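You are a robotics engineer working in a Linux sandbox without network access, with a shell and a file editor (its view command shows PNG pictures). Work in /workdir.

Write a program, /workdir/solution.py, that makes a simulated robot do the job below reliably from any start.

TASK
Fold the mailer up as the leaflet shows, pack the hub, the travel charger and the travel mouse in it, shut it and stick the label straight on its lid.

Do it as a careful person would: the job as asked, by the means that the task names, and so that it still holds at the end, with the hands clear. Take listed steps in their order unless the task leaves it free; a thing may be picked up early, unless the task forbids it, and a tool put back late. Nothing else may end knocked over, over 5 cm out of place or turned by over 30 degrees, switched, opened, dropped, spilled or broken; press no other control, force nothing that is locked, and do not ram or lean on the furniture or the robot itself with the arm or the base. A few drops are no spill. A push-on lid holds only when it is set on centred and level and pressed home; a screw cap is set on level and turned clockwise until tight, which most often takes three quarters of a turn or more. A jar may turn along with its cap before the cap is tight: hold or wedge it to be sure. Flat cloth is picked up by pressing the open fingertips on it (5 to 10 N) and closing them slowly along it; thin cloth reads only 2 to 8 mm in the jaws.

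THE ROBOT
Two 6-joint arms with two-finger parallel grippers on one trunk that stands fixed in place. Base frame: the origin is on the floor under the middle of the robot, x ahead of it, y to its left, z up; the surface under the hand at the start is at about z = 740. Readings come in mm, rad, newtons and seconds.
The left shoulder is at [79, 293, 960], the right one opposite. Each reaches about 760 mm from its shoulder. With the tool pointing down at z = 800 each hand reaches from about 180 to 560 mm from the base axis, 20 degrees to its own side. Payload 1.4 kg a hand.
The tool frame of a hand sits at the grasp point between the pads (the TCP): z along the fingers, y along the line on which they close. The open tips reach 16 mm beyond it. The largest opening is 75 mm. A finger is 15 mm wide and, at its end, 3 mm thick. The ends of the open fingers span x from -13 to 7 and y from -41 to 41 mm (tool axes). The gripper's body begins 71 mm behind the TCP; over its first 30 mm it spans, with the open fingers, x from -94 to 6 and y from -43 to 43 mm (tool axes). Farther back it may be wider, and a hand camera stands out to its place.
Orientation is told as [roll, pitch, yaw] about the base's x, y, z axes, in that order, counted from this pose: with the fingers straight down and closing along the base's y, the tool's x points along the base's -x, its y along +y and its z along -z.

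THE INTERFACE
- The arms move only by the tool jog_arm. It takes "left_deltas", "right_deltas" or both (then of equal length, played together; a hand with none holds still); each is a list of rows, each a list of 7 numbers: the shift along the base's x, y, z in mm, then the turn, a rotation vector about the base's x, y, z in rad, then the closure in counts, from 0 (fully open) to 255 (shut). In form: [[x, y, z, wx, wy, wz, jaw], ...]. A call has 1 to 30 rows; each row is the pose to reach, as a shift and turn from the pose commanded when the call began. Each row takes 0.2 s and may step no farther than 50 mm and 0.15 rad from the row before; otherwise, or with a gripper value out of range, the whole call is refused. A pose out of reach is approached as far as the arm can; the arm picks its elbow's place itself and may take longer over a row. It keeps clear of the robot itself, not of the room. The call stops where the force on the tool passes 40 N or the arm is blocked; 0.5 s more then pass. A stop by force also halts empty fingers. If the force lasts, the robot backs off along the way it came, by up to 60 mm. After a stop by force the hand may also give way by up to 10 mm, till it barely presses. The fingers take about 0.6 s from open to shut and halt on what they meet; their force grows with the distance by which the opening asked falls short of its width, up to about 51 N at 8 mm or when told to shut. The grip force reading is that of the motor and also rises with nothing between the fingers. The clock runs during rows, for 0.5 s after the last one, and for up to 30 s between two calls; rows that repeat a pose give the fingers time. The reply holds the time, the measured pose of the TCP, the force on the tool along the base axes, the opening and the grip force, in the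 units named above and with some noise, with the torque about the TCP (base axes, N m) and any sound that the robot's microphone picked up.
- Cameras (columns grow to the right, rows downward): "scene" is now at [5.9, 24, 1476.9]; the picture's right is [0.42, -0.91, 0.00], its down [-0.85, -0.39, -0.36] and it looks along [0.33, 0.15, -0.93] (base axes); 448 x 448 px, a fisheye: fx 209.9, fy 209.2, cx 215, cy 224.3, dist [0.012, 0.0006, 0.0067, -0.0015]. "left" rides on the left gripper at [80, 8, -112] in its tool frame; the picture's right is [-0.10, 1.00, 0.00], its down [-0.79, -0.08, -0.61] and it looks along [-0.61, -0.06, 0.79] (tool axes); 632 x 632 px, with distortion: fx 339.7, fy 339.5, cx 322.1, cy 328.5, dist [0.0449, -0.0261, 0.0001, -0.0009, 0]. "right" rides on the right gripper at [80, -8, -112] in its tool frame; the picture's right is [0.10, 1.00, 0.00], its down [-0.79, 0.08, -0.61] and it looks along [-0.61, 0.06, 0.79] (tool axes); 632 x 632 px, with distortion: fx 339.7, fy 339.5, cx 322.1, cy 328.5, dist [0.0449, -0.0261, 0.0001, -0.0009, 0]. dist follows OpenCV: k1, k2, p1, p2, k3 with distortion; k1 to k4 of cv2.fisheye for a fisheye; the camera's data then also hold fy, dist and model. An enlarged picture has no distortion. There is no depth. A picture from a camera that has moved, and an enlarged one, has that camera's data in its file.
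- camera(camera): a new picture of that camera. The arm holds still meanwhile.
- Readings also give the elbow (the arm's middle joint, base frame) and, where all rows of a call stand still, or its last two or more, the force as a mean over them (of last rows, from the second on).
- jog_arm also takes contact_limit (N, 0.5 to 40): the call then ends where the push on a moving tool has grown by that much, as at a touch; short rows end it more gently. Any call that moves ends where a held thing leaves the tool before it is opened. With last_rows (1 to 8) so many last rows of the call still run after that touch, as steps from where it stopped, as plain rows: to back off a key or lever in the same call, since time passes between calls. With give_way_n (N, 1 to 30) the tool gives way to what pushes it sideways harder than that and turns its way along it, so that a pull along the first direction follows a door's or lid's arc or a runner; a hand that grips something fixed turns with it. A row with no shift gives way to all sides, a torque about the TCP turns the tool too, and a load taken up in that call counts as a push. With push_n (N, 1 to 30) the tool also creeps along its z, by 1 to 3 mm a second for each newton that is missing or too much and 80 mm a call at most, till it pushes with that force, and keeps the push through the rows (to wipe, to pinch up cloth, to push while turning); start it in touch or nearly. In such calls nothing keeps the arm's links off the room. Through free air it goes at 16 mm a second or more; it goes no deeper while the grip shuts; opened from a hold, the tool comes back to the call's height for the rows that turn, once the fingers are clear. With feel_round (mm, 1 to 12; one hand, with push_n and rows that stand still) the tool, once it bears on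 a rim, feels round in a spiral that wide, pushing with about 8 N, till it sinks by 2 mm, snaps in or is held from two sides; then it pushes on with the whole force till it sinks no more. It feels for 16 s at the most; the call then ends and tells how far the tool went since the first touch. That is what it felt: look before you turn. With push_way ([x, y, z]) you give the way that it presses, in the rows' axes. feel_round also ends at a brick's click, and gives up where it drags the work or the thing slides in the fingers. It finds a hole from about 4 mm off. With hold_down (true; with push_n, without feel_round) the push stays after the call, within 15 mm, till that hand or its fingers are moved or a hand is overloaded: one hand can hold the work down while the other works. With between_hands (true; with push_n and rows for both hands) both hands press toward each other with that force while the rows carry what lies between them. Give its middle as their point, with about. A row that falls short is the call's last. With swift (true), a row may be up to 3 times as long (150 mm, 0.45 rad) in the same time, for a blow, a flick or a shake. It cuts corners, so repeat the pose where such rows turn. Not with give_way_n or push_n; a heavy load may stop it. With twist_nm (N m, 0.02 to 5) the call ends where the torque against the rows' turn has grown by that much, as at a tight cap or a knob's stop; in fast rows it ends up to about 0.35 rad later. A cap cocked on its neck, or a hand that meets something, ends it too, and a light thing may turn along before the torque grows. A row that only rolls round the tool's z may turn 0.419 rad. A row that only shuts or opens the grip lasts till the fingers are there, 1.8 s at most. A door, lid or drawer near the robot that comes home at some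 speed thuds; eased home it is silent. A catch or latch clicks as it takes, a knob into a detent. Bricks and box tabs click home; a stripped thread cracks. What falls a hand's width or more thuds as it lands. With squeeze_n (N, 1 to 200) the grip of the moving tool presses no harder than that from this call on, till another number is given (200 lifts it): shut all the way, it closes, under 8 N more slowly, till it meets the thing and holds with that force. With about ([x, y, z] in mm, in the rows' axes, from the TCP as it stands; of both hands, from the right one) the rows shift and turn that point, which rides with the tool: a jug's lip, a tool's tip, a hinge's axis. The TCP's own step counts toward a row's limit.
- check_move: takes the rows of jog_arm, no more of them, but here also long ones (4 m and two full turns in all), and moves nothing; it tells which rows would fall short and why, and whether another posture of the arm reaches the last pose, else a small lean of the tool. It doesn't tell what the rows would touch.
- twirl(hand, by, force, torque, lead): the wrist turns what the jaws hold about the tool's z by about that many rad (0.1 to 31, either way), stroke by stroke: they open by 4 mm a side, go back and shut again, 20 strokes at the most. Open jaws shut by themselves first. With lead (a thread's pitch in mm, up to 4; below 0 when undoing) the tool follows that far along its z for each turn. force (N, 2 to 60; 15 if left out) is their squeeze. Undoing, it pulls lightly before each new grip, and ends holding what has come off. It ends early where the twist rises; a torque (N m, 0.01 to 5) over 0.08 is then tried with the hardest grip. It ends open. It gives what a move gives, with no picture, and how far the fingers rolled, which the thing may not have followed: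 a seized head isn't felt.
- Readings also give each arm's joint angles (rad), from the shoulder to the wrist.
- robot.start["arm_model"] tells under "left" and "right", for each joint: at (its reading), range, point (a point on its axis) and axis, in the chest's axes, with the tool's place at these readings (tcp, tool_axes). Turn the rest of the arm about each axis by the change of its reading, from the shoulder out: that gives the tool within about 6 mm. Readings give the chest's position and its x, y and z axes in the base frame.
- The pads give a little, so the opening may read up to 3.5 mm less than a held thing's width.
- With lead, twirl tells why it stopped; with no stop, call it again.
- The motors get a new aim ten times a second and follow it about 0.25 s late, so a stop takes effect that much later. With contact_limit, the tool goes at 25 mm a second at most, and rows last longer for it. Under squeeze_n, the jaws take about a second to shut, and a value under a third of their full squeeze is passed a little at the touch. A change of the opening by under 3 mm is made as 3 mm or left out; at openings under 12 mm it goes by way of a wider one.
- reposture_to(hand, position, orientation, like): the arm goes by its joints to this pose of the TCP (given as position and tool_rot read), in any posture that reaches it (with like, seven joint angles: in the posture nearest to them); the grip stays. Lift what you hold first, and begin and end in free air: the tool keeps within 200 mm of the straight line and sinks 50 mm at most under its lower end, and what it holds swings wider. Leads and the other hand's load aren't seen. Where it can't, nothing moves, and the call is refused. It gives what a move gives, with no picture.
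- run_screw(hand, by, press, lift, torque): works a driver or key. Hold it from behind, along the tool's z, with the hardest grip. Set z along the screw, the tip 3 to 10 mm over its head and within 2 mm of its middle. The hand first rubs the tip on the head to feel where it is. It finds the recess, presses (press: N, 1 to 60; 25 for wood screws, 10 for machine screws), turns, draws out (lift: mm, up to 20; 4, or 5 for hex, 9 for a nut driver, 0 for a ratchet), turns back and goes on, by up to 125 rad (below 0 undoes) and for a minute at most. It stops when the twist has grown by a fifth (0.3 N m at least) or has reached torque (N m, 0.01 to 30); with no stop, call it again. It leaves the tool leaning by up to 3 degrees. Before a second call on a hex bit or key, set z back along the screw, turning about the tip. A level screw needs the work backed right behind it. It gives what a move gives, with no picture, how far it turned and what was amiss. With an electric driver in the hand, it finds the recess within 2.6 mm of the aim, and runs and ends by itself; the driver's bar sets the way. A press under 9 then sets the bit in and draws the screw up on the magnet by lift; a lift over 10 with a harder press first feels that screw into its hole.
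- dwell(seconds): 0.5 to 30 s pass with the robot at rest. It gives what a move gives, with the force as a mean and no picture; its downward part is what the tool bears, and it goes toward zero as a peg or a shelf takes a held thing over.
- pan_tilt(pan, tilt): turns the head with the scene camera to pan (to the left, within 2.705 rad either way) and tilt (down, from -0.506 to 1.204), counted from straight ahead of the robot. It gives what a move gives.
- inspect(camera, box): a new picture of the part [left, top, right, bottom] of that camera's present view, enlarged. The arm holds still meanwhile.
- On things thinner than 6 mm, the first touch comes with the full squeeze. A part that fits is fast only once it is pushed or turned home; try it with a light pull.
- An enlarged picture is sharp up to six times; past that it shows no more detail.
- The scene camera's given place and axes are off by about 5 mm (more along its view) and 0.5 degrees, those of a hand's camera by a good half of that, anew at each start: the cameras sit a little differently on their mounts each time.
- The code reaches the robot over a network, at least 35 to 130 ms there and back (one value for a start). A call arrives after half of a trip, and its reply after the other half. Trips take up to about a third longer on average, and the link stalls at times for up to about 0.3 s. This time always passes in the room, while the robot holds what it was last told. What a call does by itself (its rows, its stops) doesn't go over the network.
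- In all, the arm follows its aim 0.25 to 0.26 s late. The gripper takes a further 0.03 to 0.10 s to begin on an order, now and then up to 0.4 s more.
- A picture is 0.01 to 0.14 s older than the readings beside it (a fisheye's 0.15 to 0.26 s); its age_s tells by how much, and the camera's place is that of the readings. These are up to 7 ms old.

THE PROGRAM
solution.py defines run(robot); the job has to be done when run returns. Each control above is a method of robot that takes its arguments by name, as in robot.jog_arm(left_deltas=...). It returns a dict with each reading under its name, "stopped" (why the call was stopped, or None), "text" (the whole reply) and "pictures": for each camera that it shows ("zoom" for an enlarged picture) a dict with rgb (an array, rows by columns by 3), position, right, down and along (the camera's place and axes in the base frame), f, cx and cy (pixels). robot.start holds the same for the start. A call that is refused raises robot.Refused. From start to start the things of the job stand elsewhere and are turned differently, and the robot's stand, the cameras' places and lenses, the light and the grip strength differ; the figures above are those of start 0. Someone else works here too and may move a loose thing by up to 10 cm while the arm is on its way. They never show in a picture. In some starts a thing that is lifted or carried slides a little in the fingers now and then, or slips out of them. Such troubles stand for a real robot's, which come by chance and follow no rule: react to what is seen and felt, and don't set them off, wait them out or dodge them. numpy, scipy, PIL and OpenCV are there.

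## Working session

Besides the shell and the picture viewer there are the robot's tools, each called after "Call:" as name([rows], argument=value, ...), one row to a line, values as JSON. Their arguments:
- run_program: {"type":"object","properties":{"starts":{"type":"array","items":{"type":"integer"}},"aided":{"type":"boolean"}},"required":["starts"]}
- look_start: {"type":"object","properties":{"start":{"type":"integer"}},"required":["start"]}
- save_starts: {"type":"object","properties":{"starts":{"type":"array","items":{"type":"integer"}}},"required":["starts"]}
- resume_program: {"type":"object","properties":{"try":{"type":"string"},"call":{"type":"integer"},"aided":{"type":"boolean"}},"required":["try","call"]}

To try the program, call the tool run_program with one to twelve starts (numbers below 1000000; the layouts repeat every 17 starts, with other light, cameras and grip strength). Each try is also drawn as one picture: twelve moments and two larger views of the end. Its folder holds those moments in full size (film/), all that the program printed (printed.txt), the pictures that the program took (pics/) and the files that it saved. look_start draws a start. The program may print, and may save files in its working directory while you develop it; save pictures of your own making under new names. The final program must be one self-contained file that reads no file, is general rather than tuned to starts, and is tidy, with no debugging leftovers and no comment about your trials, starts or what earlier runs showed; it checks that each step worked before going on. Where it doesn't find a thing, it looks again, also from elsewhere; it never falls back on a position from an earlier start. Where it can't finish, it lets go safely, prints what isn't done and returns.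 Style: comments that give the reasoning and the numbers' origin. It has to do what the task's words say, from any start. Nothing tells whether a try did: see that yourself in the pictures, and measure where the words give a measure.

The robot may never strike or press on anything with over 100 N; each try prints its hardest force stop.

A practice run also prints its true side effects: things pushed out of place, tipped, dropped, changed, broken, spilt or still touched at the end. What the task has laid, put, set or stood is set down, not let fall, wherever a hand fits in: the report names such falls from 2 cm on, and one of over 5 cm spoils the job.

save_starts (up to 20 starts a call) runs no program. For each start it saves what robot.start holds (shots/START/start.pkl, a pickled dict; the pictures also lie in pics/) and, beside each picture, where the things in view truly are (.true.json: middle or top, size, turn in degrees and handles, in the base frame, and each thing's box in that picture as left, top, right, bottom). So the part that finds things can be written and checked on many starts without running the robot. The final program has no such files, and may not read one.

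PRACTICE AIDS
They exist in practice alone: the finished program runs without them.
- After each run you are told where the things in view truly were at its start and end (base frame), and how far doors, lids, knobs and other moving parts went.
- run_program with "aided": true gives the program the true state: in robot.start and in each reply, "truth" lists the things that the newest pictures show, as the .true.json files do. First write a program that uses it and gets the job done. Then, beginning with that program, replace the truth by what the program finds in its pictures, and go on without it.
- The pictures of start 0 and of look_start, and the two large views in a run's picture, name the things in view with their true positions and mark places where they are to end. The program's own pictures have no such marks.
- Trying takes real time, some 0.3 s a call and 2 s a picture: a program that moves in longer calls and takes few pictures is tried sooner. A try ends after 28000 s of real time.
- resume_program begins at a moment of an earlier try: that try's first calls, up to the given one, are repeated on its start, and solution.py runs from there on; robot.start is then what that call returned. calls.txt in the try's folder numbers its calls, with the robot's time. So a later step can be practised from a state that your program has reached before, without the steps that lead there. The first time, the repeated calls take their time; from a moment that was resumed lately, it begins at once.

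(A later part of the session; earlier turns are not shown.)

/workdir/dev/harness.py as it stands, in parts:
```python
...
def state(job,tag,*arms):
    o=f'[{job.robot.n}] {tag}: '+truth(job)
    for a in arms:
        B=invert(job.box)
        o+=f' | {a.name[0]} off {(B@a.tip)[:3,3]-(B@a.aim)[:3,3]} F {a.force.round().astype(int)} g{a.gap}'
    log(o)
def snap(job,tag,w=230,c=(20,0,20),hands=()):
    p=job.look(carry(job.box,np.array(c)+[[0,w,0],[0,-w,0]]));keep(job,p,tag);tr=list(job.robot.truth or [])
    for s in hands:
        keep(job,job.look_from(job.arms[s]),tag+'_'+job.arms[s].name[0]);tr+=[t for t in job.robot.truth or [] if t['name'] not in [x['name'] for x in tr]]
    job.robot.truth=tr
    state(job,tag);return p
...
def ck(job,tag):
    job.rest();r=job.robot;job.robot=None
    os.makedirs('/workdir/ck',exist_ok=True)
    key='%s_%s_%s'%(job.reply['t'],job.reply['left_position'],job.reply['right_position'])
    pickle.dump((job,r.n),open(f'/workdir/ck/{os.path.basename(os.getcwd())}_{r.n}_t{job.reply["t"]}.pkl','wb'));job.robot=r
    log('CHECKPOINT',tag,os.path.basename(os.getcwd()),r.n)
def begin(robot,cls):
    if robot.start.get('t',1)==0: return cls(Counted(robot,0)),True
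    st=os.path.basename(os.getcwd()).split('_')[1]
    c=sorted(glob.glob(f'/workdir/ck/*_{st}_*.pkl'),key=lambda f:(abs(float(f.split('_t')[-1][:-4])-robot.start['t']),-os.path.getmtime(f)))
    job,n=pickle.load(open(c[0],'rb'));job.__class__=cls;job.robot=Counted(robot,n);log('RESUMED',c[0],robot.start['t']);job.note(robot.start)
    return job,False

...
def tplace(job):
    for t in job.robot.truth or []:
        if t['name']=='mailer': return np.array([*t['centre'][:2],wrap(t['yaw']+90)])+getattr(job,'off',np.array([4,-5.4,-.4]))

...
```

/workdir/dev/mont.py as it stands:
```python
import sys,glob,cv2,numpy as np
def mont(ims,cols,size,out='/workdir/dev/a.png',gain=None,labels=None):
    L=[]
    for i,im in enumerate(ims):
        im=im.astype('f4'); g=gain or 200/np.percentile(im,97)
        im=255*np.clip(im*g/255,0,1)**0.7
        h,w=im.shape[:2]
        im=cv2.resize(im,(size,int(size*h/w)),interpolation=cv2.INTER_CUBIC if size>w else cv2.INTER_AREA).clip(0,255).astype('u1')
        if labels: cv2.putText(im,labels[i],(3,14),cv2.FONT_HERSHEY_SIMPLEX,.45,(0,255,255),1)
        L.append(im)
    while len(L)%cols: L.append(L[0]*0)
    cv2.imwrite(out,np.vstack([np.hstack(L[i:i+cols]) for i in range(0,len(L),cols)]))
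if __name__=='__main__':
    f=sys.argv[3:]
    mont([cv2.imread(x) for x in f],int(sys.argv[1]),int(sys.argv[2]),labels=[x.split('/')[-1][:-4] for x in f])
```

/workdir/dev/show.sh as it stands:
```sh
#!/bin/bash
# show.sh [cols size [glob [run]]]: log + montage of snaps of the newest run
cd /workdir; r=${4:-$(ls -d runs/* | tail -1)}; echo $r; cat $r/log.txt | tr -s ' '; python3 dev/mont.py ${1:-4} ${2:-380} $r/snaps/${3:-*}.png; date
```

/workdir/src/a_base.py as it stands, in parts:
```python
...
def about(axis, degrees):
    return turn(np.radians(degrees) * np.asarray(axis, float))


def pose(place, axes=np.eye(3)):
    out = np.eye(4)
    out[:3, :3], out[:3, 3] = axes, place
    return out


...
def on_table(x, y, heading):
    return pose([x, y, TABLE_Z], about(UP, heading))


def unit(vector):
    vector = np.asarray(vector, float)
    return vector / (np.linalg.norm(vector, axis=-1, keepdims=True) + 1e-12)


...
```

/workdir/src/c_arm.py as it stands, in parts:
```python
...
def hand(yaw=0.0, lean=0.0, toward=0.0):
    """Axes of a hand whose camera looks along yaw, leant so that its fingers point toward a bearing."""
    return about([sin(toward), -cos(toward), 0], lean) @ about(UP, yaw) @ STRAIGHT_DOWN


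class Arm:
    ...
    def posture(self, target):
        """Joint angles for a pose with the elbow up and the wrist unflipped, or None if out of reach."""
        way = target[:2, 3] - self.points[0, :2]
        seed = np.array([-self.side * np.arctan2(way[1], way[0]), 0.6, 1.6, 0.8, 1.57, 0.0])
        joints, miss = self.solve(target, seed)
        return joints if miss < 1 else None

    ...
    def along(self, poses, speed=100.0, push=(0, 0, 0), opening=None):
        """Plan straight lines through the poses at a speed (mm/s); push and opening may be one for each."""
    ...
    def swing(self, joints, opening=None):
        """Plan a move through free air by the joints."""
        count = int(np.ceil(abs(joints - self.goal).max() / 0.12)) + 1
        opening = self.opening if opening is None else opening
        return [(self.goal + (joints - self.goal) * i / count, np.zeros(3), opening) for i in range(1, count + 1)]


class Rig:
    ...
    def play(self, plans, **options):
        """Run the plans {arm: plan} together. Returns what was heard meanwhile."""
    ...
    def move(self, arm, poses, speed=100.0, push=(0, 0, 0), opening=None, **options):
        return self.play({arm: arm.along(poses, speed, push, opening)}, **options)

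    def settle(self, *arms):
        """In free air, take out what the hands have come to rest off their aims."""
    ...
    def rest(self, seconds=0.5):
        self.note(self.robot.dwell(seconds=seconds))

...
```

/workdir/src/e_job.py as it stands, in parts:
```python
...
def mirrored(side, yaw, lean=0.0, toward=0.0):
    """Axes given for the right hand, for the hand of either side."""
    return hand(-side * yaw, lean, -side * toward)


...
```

View /workdir/dev/a.png

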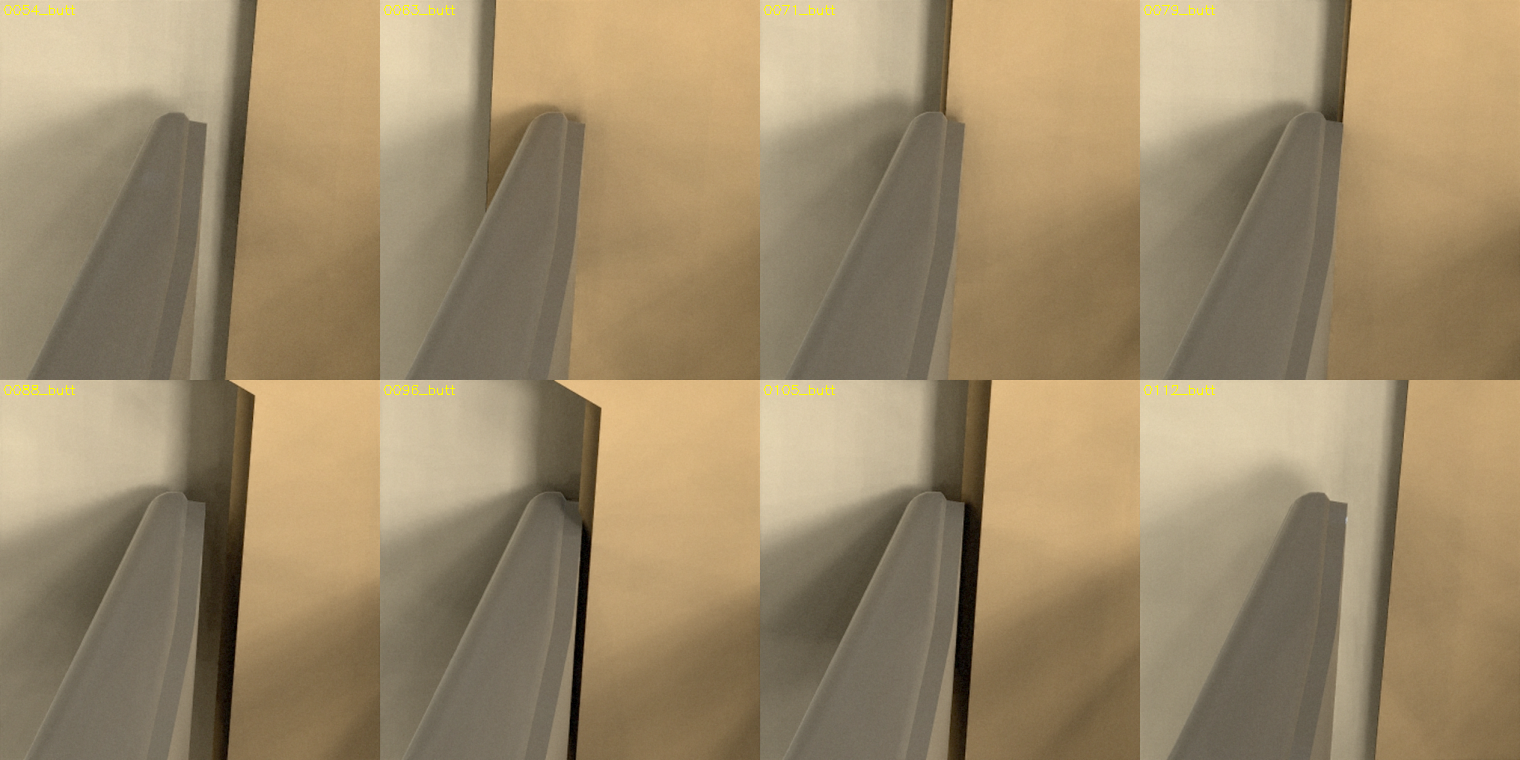

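```bash
cd /workdir
cat > src/f_fold.py <<'EOF'


class Folder(Bench):
    def spot(self, place, axes, point=(0, 0, 0), box=None):
        """The pose of a hand that has a point of its own at a place; place and axes in the mailer's frame."""
        return (self.box if box is None else box) @ pose(np.asarray(place, float) - axes @ point, axes)

    def hop(self, targets, height=70.0):
        """Bring hands {arm: (pose, opening)} to poses by way of a height over the table."""
        plans = {}
        for arm, (target, opening) in targets.items():
            ends = [pose([0, 0, max(0, TABLE_Z + height - end[2, 3])]) @ end for end in (arm.aim, target)]
            plans[arm] = arm.along([*ends, target], 180, opening=[arm.opening, opening, opening])
        self.play(plans)
        self.settle(*targets)

    def hold(self, arm, place, axes, force=14.0, height=70.0):
        target = self.spot([*place, CARD], axes)
        self.hop({arm: (pose(6 * UP) @ target, 0)}, height)
        self.move(arm, [target, target], 30, [(0, 0, 0), -force * UP])

    def unhold(self, *arms):
        self.play({arm: arm.along([arm.tip, pose(30 * UP) @ arm.tip], 80) for arm in arms})

    def slide(self, goal):
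        arms = list(self.arms.values())
        for _ in range(3):
            def at(arm, place):
                return self.spot([85, arm.side * 85, CARD], mirrored(arm.side, 0, 20, 70), box=on_table(*place))
            if np.linalg.norm((self.place - goal) * [1, 1, 3]) < 12:
                return
            self.hop({arm: (pose(6 * UP) @ at(arm, self.place), 0) for arm in arms})
            self.play({arm: arm.along([at(arm, self.place)] * 2, 30, [(0, 0, 0), -7 * UP]) for arm in arms})
            ways = {arm: [at(arm, self.place + t * (goal - self.place)) for t in np.linspace(0, 1, 6)] for arm in arms}
            self.play({arm: arm.along(way[1:], 80, 5 * unit(np.diff(way, axis=0)[:, :3, 3]) - 7 * UP) for arm, way in ways.items()})
            self.unhold(*arms)
            self.survey()

    def on_flap(self, flap, along, radius, angle, off=0.0):
        """A place by a flap whose parent lies flat: along its crease, out from it, and off its outer face."""
        _, point, way, _ = PANELS[flap]
        out, face = way * cos(angle) + UP * sin(angle), way * sin(angle) - UP * cos(angle)
        return point + along * abs(np.cross(way, UP)) + radius * out + off * face

    def nip(self, arm, flap, along, radius, axes, angle, bite=6.5, gap=3.0, relax=1.5):
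        way = PANELS[flap][2]
        lower = np.sign(axes[:, 1] @ way)
        ends = np.array([[x, lower * y, 0] for x in (-4, 5) for y in (0, 3)])
        x = 5 if axes[2, 0] < -0.1 else 0
        rise = (axes @ [x, 0, 0])[2] - (ends @ axes[2]).min()
        opening = 24 + 2 * (gap + bite)
        pad = np.array([x, lower * opening / 2, 0])
        foot = self.on_flap(flap, along, radius + gap, 0) + (rise - CARD / 2) * UP
        self.hop({arm: (self.spot(foot + 7 * UP, axes, pad), opening)})
        self.move(arm, [self.spot(foot - 4 * UP, axes, pad)], 25)
        level = arm.tip[2, 3] - self.spot(foot, axes, pad)[2, 3]
        state(self, f"touch {level:.1f}", arm)
        self.move(arm, [self.spot(foot + (level + relax) * UP, axes, pad)], 25)
        state(self, "relax", arm)
        self.move(arm, [arm.aim] * 4, opening=np.linspace(opening, 24, 5)[1:])
        state(self, "bite", arm)
        pad = np.array([x, lower * 12, 0])
        self.move(arm, [self.spot(self.on_flap(flap, along, radius - bite, a) + (level + 3 + rise - CARD / 2) * UP, axes, pad)
                        for a in np.linspace(0, angle, 9)[1:]], 35)
        state(self, "lift", arm)
        self.rest(2)
        self.move(arm, [self.spot(self.on_flap(flap, along, radius + 15, angle) + 10 * way, axes, pad)])
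        state(self, "let go")
EOF
cat > dev/aid.py <<'EOF'
from harness import *
class Aided(Folder):
    def survey(s):
        snap(s,'sv',300,(50,0,20));s.place=tplace(s)
EOF
cat > solution.py <<'EOF'
import sys;sys.path.insert(0,'/workdir/dev')
from aid import *
@safe
def run(robot):
    j,fresh=begin(robot,Aided);L,R=j.arms[LEFT],j.arms[RIGHT]
    L.trim=np.zeros(3);R.trim=np.zeros(3)
    j.play({a:a.swing(a.posture(pose([400,a.side*130,850],mirrored(a.side,0,20,70)))) for a in (L,R)})
    j.slide(np.array([320,30,-20.]));ck(j,'S1')
    j.hop({R:(j.spot([150,-150,80],hand(45,20,70)),30)})
    j.hold(L,(140,55),hand(0,30,-50));j.survey()
    j.nip(R,'tuck',-45,TUCK,about([0,1,0],10)@hand(90,30,90),40)
    j.nip(R,('wing',RIGHT),178,48,hand(0,12,90),40)
    j.hop({R:(j.spot([0,-220,60],hand(0,12,90)),30)})
    j.unhold(L);j.hold(L,(10,20),hand(0,25,-70));j.survey()
    j.nip(R,('outer',RIGHT),0,119,hand(0,12,90),25)
    j.survey();ck(j,'nipped')
EOF
```

```text
(no output)
```

Call:
resume_program(try="008_start1", call=44, aided=true)

```text
start 1: the program ran to its end; ended at 155 s after 55 calls; force stops 0; side effects: kit box is still touched; picture: runs/025_start1/film.png
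truly, at the start (base frame, mm): mailer middle [419.0, 37.0, 741.0], turned -91.0 degrees; hub middle [558.0, 265.0, 748.0], turned -106.0 degrees; mailer inside top [423.0, 37.0, 743.0], turned -91.0 degrees; travel charger middle [346.0, -248.0, 751.0], turned -26.0 degrees; travel mouse middle [473.0, 427.0, 752.0], turned -119.0 degrees; label middle [657.0, -173.0, 815.0], turned -52.0 degrees; mailer right front ear middle [333.0, -86.0, 741.0], turned to -0.0 degrees (shut 90.0, open 0.0); mailer right wall top middle [416.0, -127.0, 741.0], turned to 0.0 degrees (shut 90.0, open 0.0); mailer right outer wall middle [417.0, -95.0, 741.0], turned to -0.0 degrees (shut 90.0, open 0.0); mailer right inner wall middle [416.0, -158.0, 741.0], turned to 0.0 degrees (shut 90.0, open 0.0); mailer left front ear middle [337.0, 163.0, 741.0], turned to -0.0 degrees (shut 90.0, open 0.0); mailer front wall middle [334.0, 39.0, 741.0], turned to 0.0 degrees (shut 90.0, open 0.0); mailer left outer wall middle [421.0, 169.0, 741.0], turned to -0.0 degrees (shut 90.0, open 0.0); mailer left wall top middle [421.0, 201.0, 741.0], turned to 0.0 degrees (shut 90.0, open 0.0); mailer left inner wall middle [421.0, 232.0, 741.0], turned to 0.0 degrees (shut 90.0, open 0.0); mailer right back ear middle [500.0, -89.0, 741.0], turned to 0.0 degrees (shut 90.0, open 0.0)
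truly, at the end (base frame, mm): mailer middle [319.0, 36.0, 741.0], turned -110.0 degrees; hub middle [558.0, 265.0, 748.0], turned -106.0 degrees; mailer inside top [323.0, 35.0, 743.0], turned -110.0 degrees; travel charger middle [346.0, -248.0, 751.0], turned -26.0 degrees; travel mouse middle [473.0, 427.0, 752.0], turned -119.0 degrees; label middle [657.0, -173.0, 815.0], turned -52.0 degrees; mailer right inner wall middle [253.0, -147.0, 742.0], turned to -0.2 degrees (shut 90.0, open 0.0); mailer back wall middle [399.0, 7.0, 742.0], turned to 0.0 degrees (shut 90.0, open 0.0); mailer right wall top middle [263.0, -118.0, 742.0], turned to -0.5 degrees (shut 90.0, open 0.0); mailer front wall middle [239.0, 65.0, 742.0], turned to 0.0 degrees (shut 90.0, open 0.0); mailer left outer wall middle [364.0, 161.0, 742.0], turned to 0.0 degrees (shut 90.0, open 0.0); mailer right outer wall middle [274.0, -88.0, 742.0], turned to 0.4 degrees (shut 90.0, open 0.0); mailer left back ear middle [440.0, 125.0, 742.0], turned to 0.1 degrees (shut 90.0, open 0.0); mailer left front ear middle [283.0, 182.0, 742.0], turned to 0.0 degrees (shut 90.0, open 0.0); mailer left wall top middle [375.0, 191.0, 742.0], turned to -0.0 degrees (shut 90.0, open 0.0); mailer right back ear middle [355.0, -109.0, 742.0], turned to 0.1 degrees (shut 90.0, open 0.0)
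truly, parts that move: mailer right front ear turns from 90 (shut) to 0 (open) degrees: -0 at the start, -0 to -0 on the way, -0 at the end; mailer right wall top turns from 90 (shut) to 0 (open) degrees: 0 at the start, -0.5 to 8.1 on the way, -0.5 at the end; mailer right outer wall turns from 90 (shut) to 0 (open) degrees: -0 at the start, -0 to 14.5 on the way, 0.4 at the end; mailer right inner wall turns from 90 (shut) to 0 (open) degrees: 0 at the start, -0.2 to 7.1 on the way, -0.2 at the end; mailer left front ear turns from 90 (shut) to 0 (open) degrees: -0 at the start, -0 to -0 on the way, 0 at the end; mailer front wall turns from 90 (shut) to 0 (open) degrees: 0 at the start, 0 to 0 on the way, 0 at the end; mailer left outer wall turns from 90 (shut) to 0 (open) degrees: -0 at the start, -0 to -0 on the way, 0 at the end; mailer left wall top turns from 90 (shut) to 0 (open) degrees: 0 at the start, 0 to 0 on the way, -0 at the end
```

```bash
cd /workdir && dev/show.sh 4 380
```

```text
runs/025_start1
RESUMED /workdir/ck/008_start1_44_t72.7.pkl 72.7
[52] sv: box 335,34,742 h-17
[59] sv: box 319,35,742 h-19
CHECKPOINT S1 025_start1 60
[68] sv: box 319,35,742 h-19
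[70] touch -1.0: box 319,35,742 h-19 | r off [-0.7 -0.5 3. ] F [-2 -1 6] g43.9
[71] relax: box 319,35,742 h-19 | r off [-0.6 -0.5 -0.9] F [-1 0 2] g43.9
[72] bite: box 319,36,742 h-20 | r off [ 4.3 0.9 -1.3] F [1 0 0] g24.2
[73] lift: box 319,36,742 h-20 | r off [ 1.1 -2. -3. ] F [ 6 1 -1] g23.9
[75] let go: box 319,36,742 h-20
[77] touch -1.8: box 319,36,742 h-20 | r off [-0.3 0.5 2.2] F [-2 -1 6] g43.9
[78] relax: box 319,36,742 h-20 | r off [-0.7 0.6 -1.1] F [2 0 3] g43.9
[79] bite: box 319,36,742 h-20 Rw=1 | r off [-1.3 -5.2 -2.6] F [ 0 -1 1] g24.2
[80] lift: box 319,36,742 h-20 | r off [ 1.2 -1.7 -2.5] F [ 0 0 -1] g24.2
[82] let go: box 319,36,742 h-20
[88] sv: box 319,36,741 h-20
[92] touch -4.9: box 319,36,741 h-20 | r off [-0.7 0.7 -0.9] F [ 0 -1 2] g43.2
[93] relax: box 319,36,741 h-20 | r off [-0.3 0.3 -1.5] F [0 1 0] g43.2
[94] bite: box 319,36,741 h-20 | r off [-0.3 -3. -2.5] F [-1 -1 0] g24.2
[95] lift: box 319,36,741 h-20 Ri=7 Ro=14 Rt=8 | r off [-0.4 -5.1 -4.5] F [-1 -1 -1] g24.2
[97] let go: box 319,36,741 h-20
[98] sv: box 319,36,741 h-20
CHECKPOINT nipped 025_start1 99
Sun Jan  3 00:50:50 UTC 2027
```

```bash
cd /workdir && ls -la . src dev && wc -l src/*.py dev/*.py
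```

```text
.:
total 44
drwxr-xr-x  9 agent agent 4096 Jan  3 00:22 .
drwxr-xr-x 22 root  root  4096 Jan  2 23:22 ..
drwxr-xr-x  2 agent agent 4096 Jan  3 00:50 ck
drwxr-xr-x  3 agent agent 4096 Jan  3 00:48 dev
drwxr-xr-x  2 agent agent 4096 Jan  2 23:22 pics
drwxr-xr-x 26 agent agent 4096 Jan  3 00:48 runs
drwxr-xr-x 36 agent agent 4096 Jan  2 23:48 shots
-rw-r--r--  1 agent agent  759 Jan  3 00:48 solution.py
drwxr-xr-x  2 agent agent 4096 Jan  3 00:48 src
drwxr-xr-x  3 agent agent 4096 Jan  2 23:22 start0

dev:
total 10536
drwxr-xr-x 3 agent agent    4096 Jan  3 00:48 .
drwxr-xr-x 9 agent agent    4096 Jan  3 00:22 ..
drwxr-xr-x 2 agent agent    4096 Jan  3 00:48 __pycache__
-rw-r--r-- 1 agent agent  951840 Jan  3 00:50 a.png
-rw-r--r-- 1 agent agent     115 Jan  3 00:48 aid.py
-rw-r--r-- 1 agent agent 1769782 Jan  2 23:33 b.png
-rw-r--r-- 1 agent agent 7954602 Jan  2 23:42 cal.pkl
-rw-r--r-- 1 agent agent     654 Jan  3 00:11 edge.py
-rw-r--r-- 1 agent agent     711 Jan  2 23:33 geo.py
-rw-r--r-- 1 agent agent    4334 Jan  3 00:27 harness.py
-rw-r--r-- 1 agent agent    4614 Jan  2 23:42 kin.py
-rw-r--r-- 1 agent agent    6066 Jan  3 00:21 model.py
-rw-r--r-- 1 agent agent     807 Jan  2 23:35 mont.py
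-rw-r--r-- 1 agent agent     543 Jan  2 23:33 rect.py
-rwxr-xr-x 1 agent agent     239 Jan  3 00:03 show.sh
-rw-r--r-- 1 agent agent     998 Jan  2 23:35 t1.py
-rw-r--r-- 1 agent agent    1107 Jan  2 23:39 t2.py
-rw-r--r-- 1 agent agent    2594 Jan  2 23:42 t3.py
-rw-r--r-- 1 agent agent    1591 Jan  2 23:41 t4.py
-rw-r--r-- 1 agent agent     803 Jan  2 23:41 t5.py
-rw-r--r-- 1 agent agent    1162 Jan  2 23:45 t6.py
-rw-r--r-- 1 agent agent    1475 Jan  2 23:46 t7.py
-rw-r--r-- 1 agent agent    1176 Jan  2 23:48 t8.py
-rw-r--r-- 1 agent agent     712 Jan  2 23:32 tab.py
-rw-r--r-- 1 agent agent    3505 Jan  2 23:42 vis.py

src:
total 56
drwxr-xr-x 2 agent agent  4096 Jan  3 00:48 .
drwxr-xr-x 9 agent agent  4096 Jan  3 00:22 ..
-rw-r--r-- 1 agent agent  4267 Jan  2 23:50 a_base.py
-rw-r--r-- 1 agent agent  4185 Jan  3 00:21 b_card.py
-rw-r--r-- 1 agent agent 13108 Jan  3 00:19 c_arm.py
-rw-r--r-- 1 agent agent  7162 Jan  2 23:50 d_blank.py
-rw-r--r-- 1 agent agent  3646 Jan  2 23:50 e_job.py
-rw-r--r-- 1 agent agent  3775 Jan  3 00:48 f_fold.py
  129 src/a_base.py
   75 src/b_card.py
  241 src/c_arm.py
  129 src/d_blank.py
   82 src/e_job.py
   68 src/f_fold.py
    4 dev/aid.py
   15 dev/edge.py
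   13 dev/geo.py
   72 dev/harness.py
   88 dev/kin.py
   87 dev/model.py
   15 dev/mont.py
   10 dev/rect.py
   20 dev/t1.py
   24 dev/t2.py
   42 dev/t3.py
   29 dev/t4.py
   16 dev/t5.py
   21 dev/t6.py
   17 dev/t7.py
   24 dev/t8.py
   14 dev/tab.py
   56 dev/vis.py
 1291 total
```

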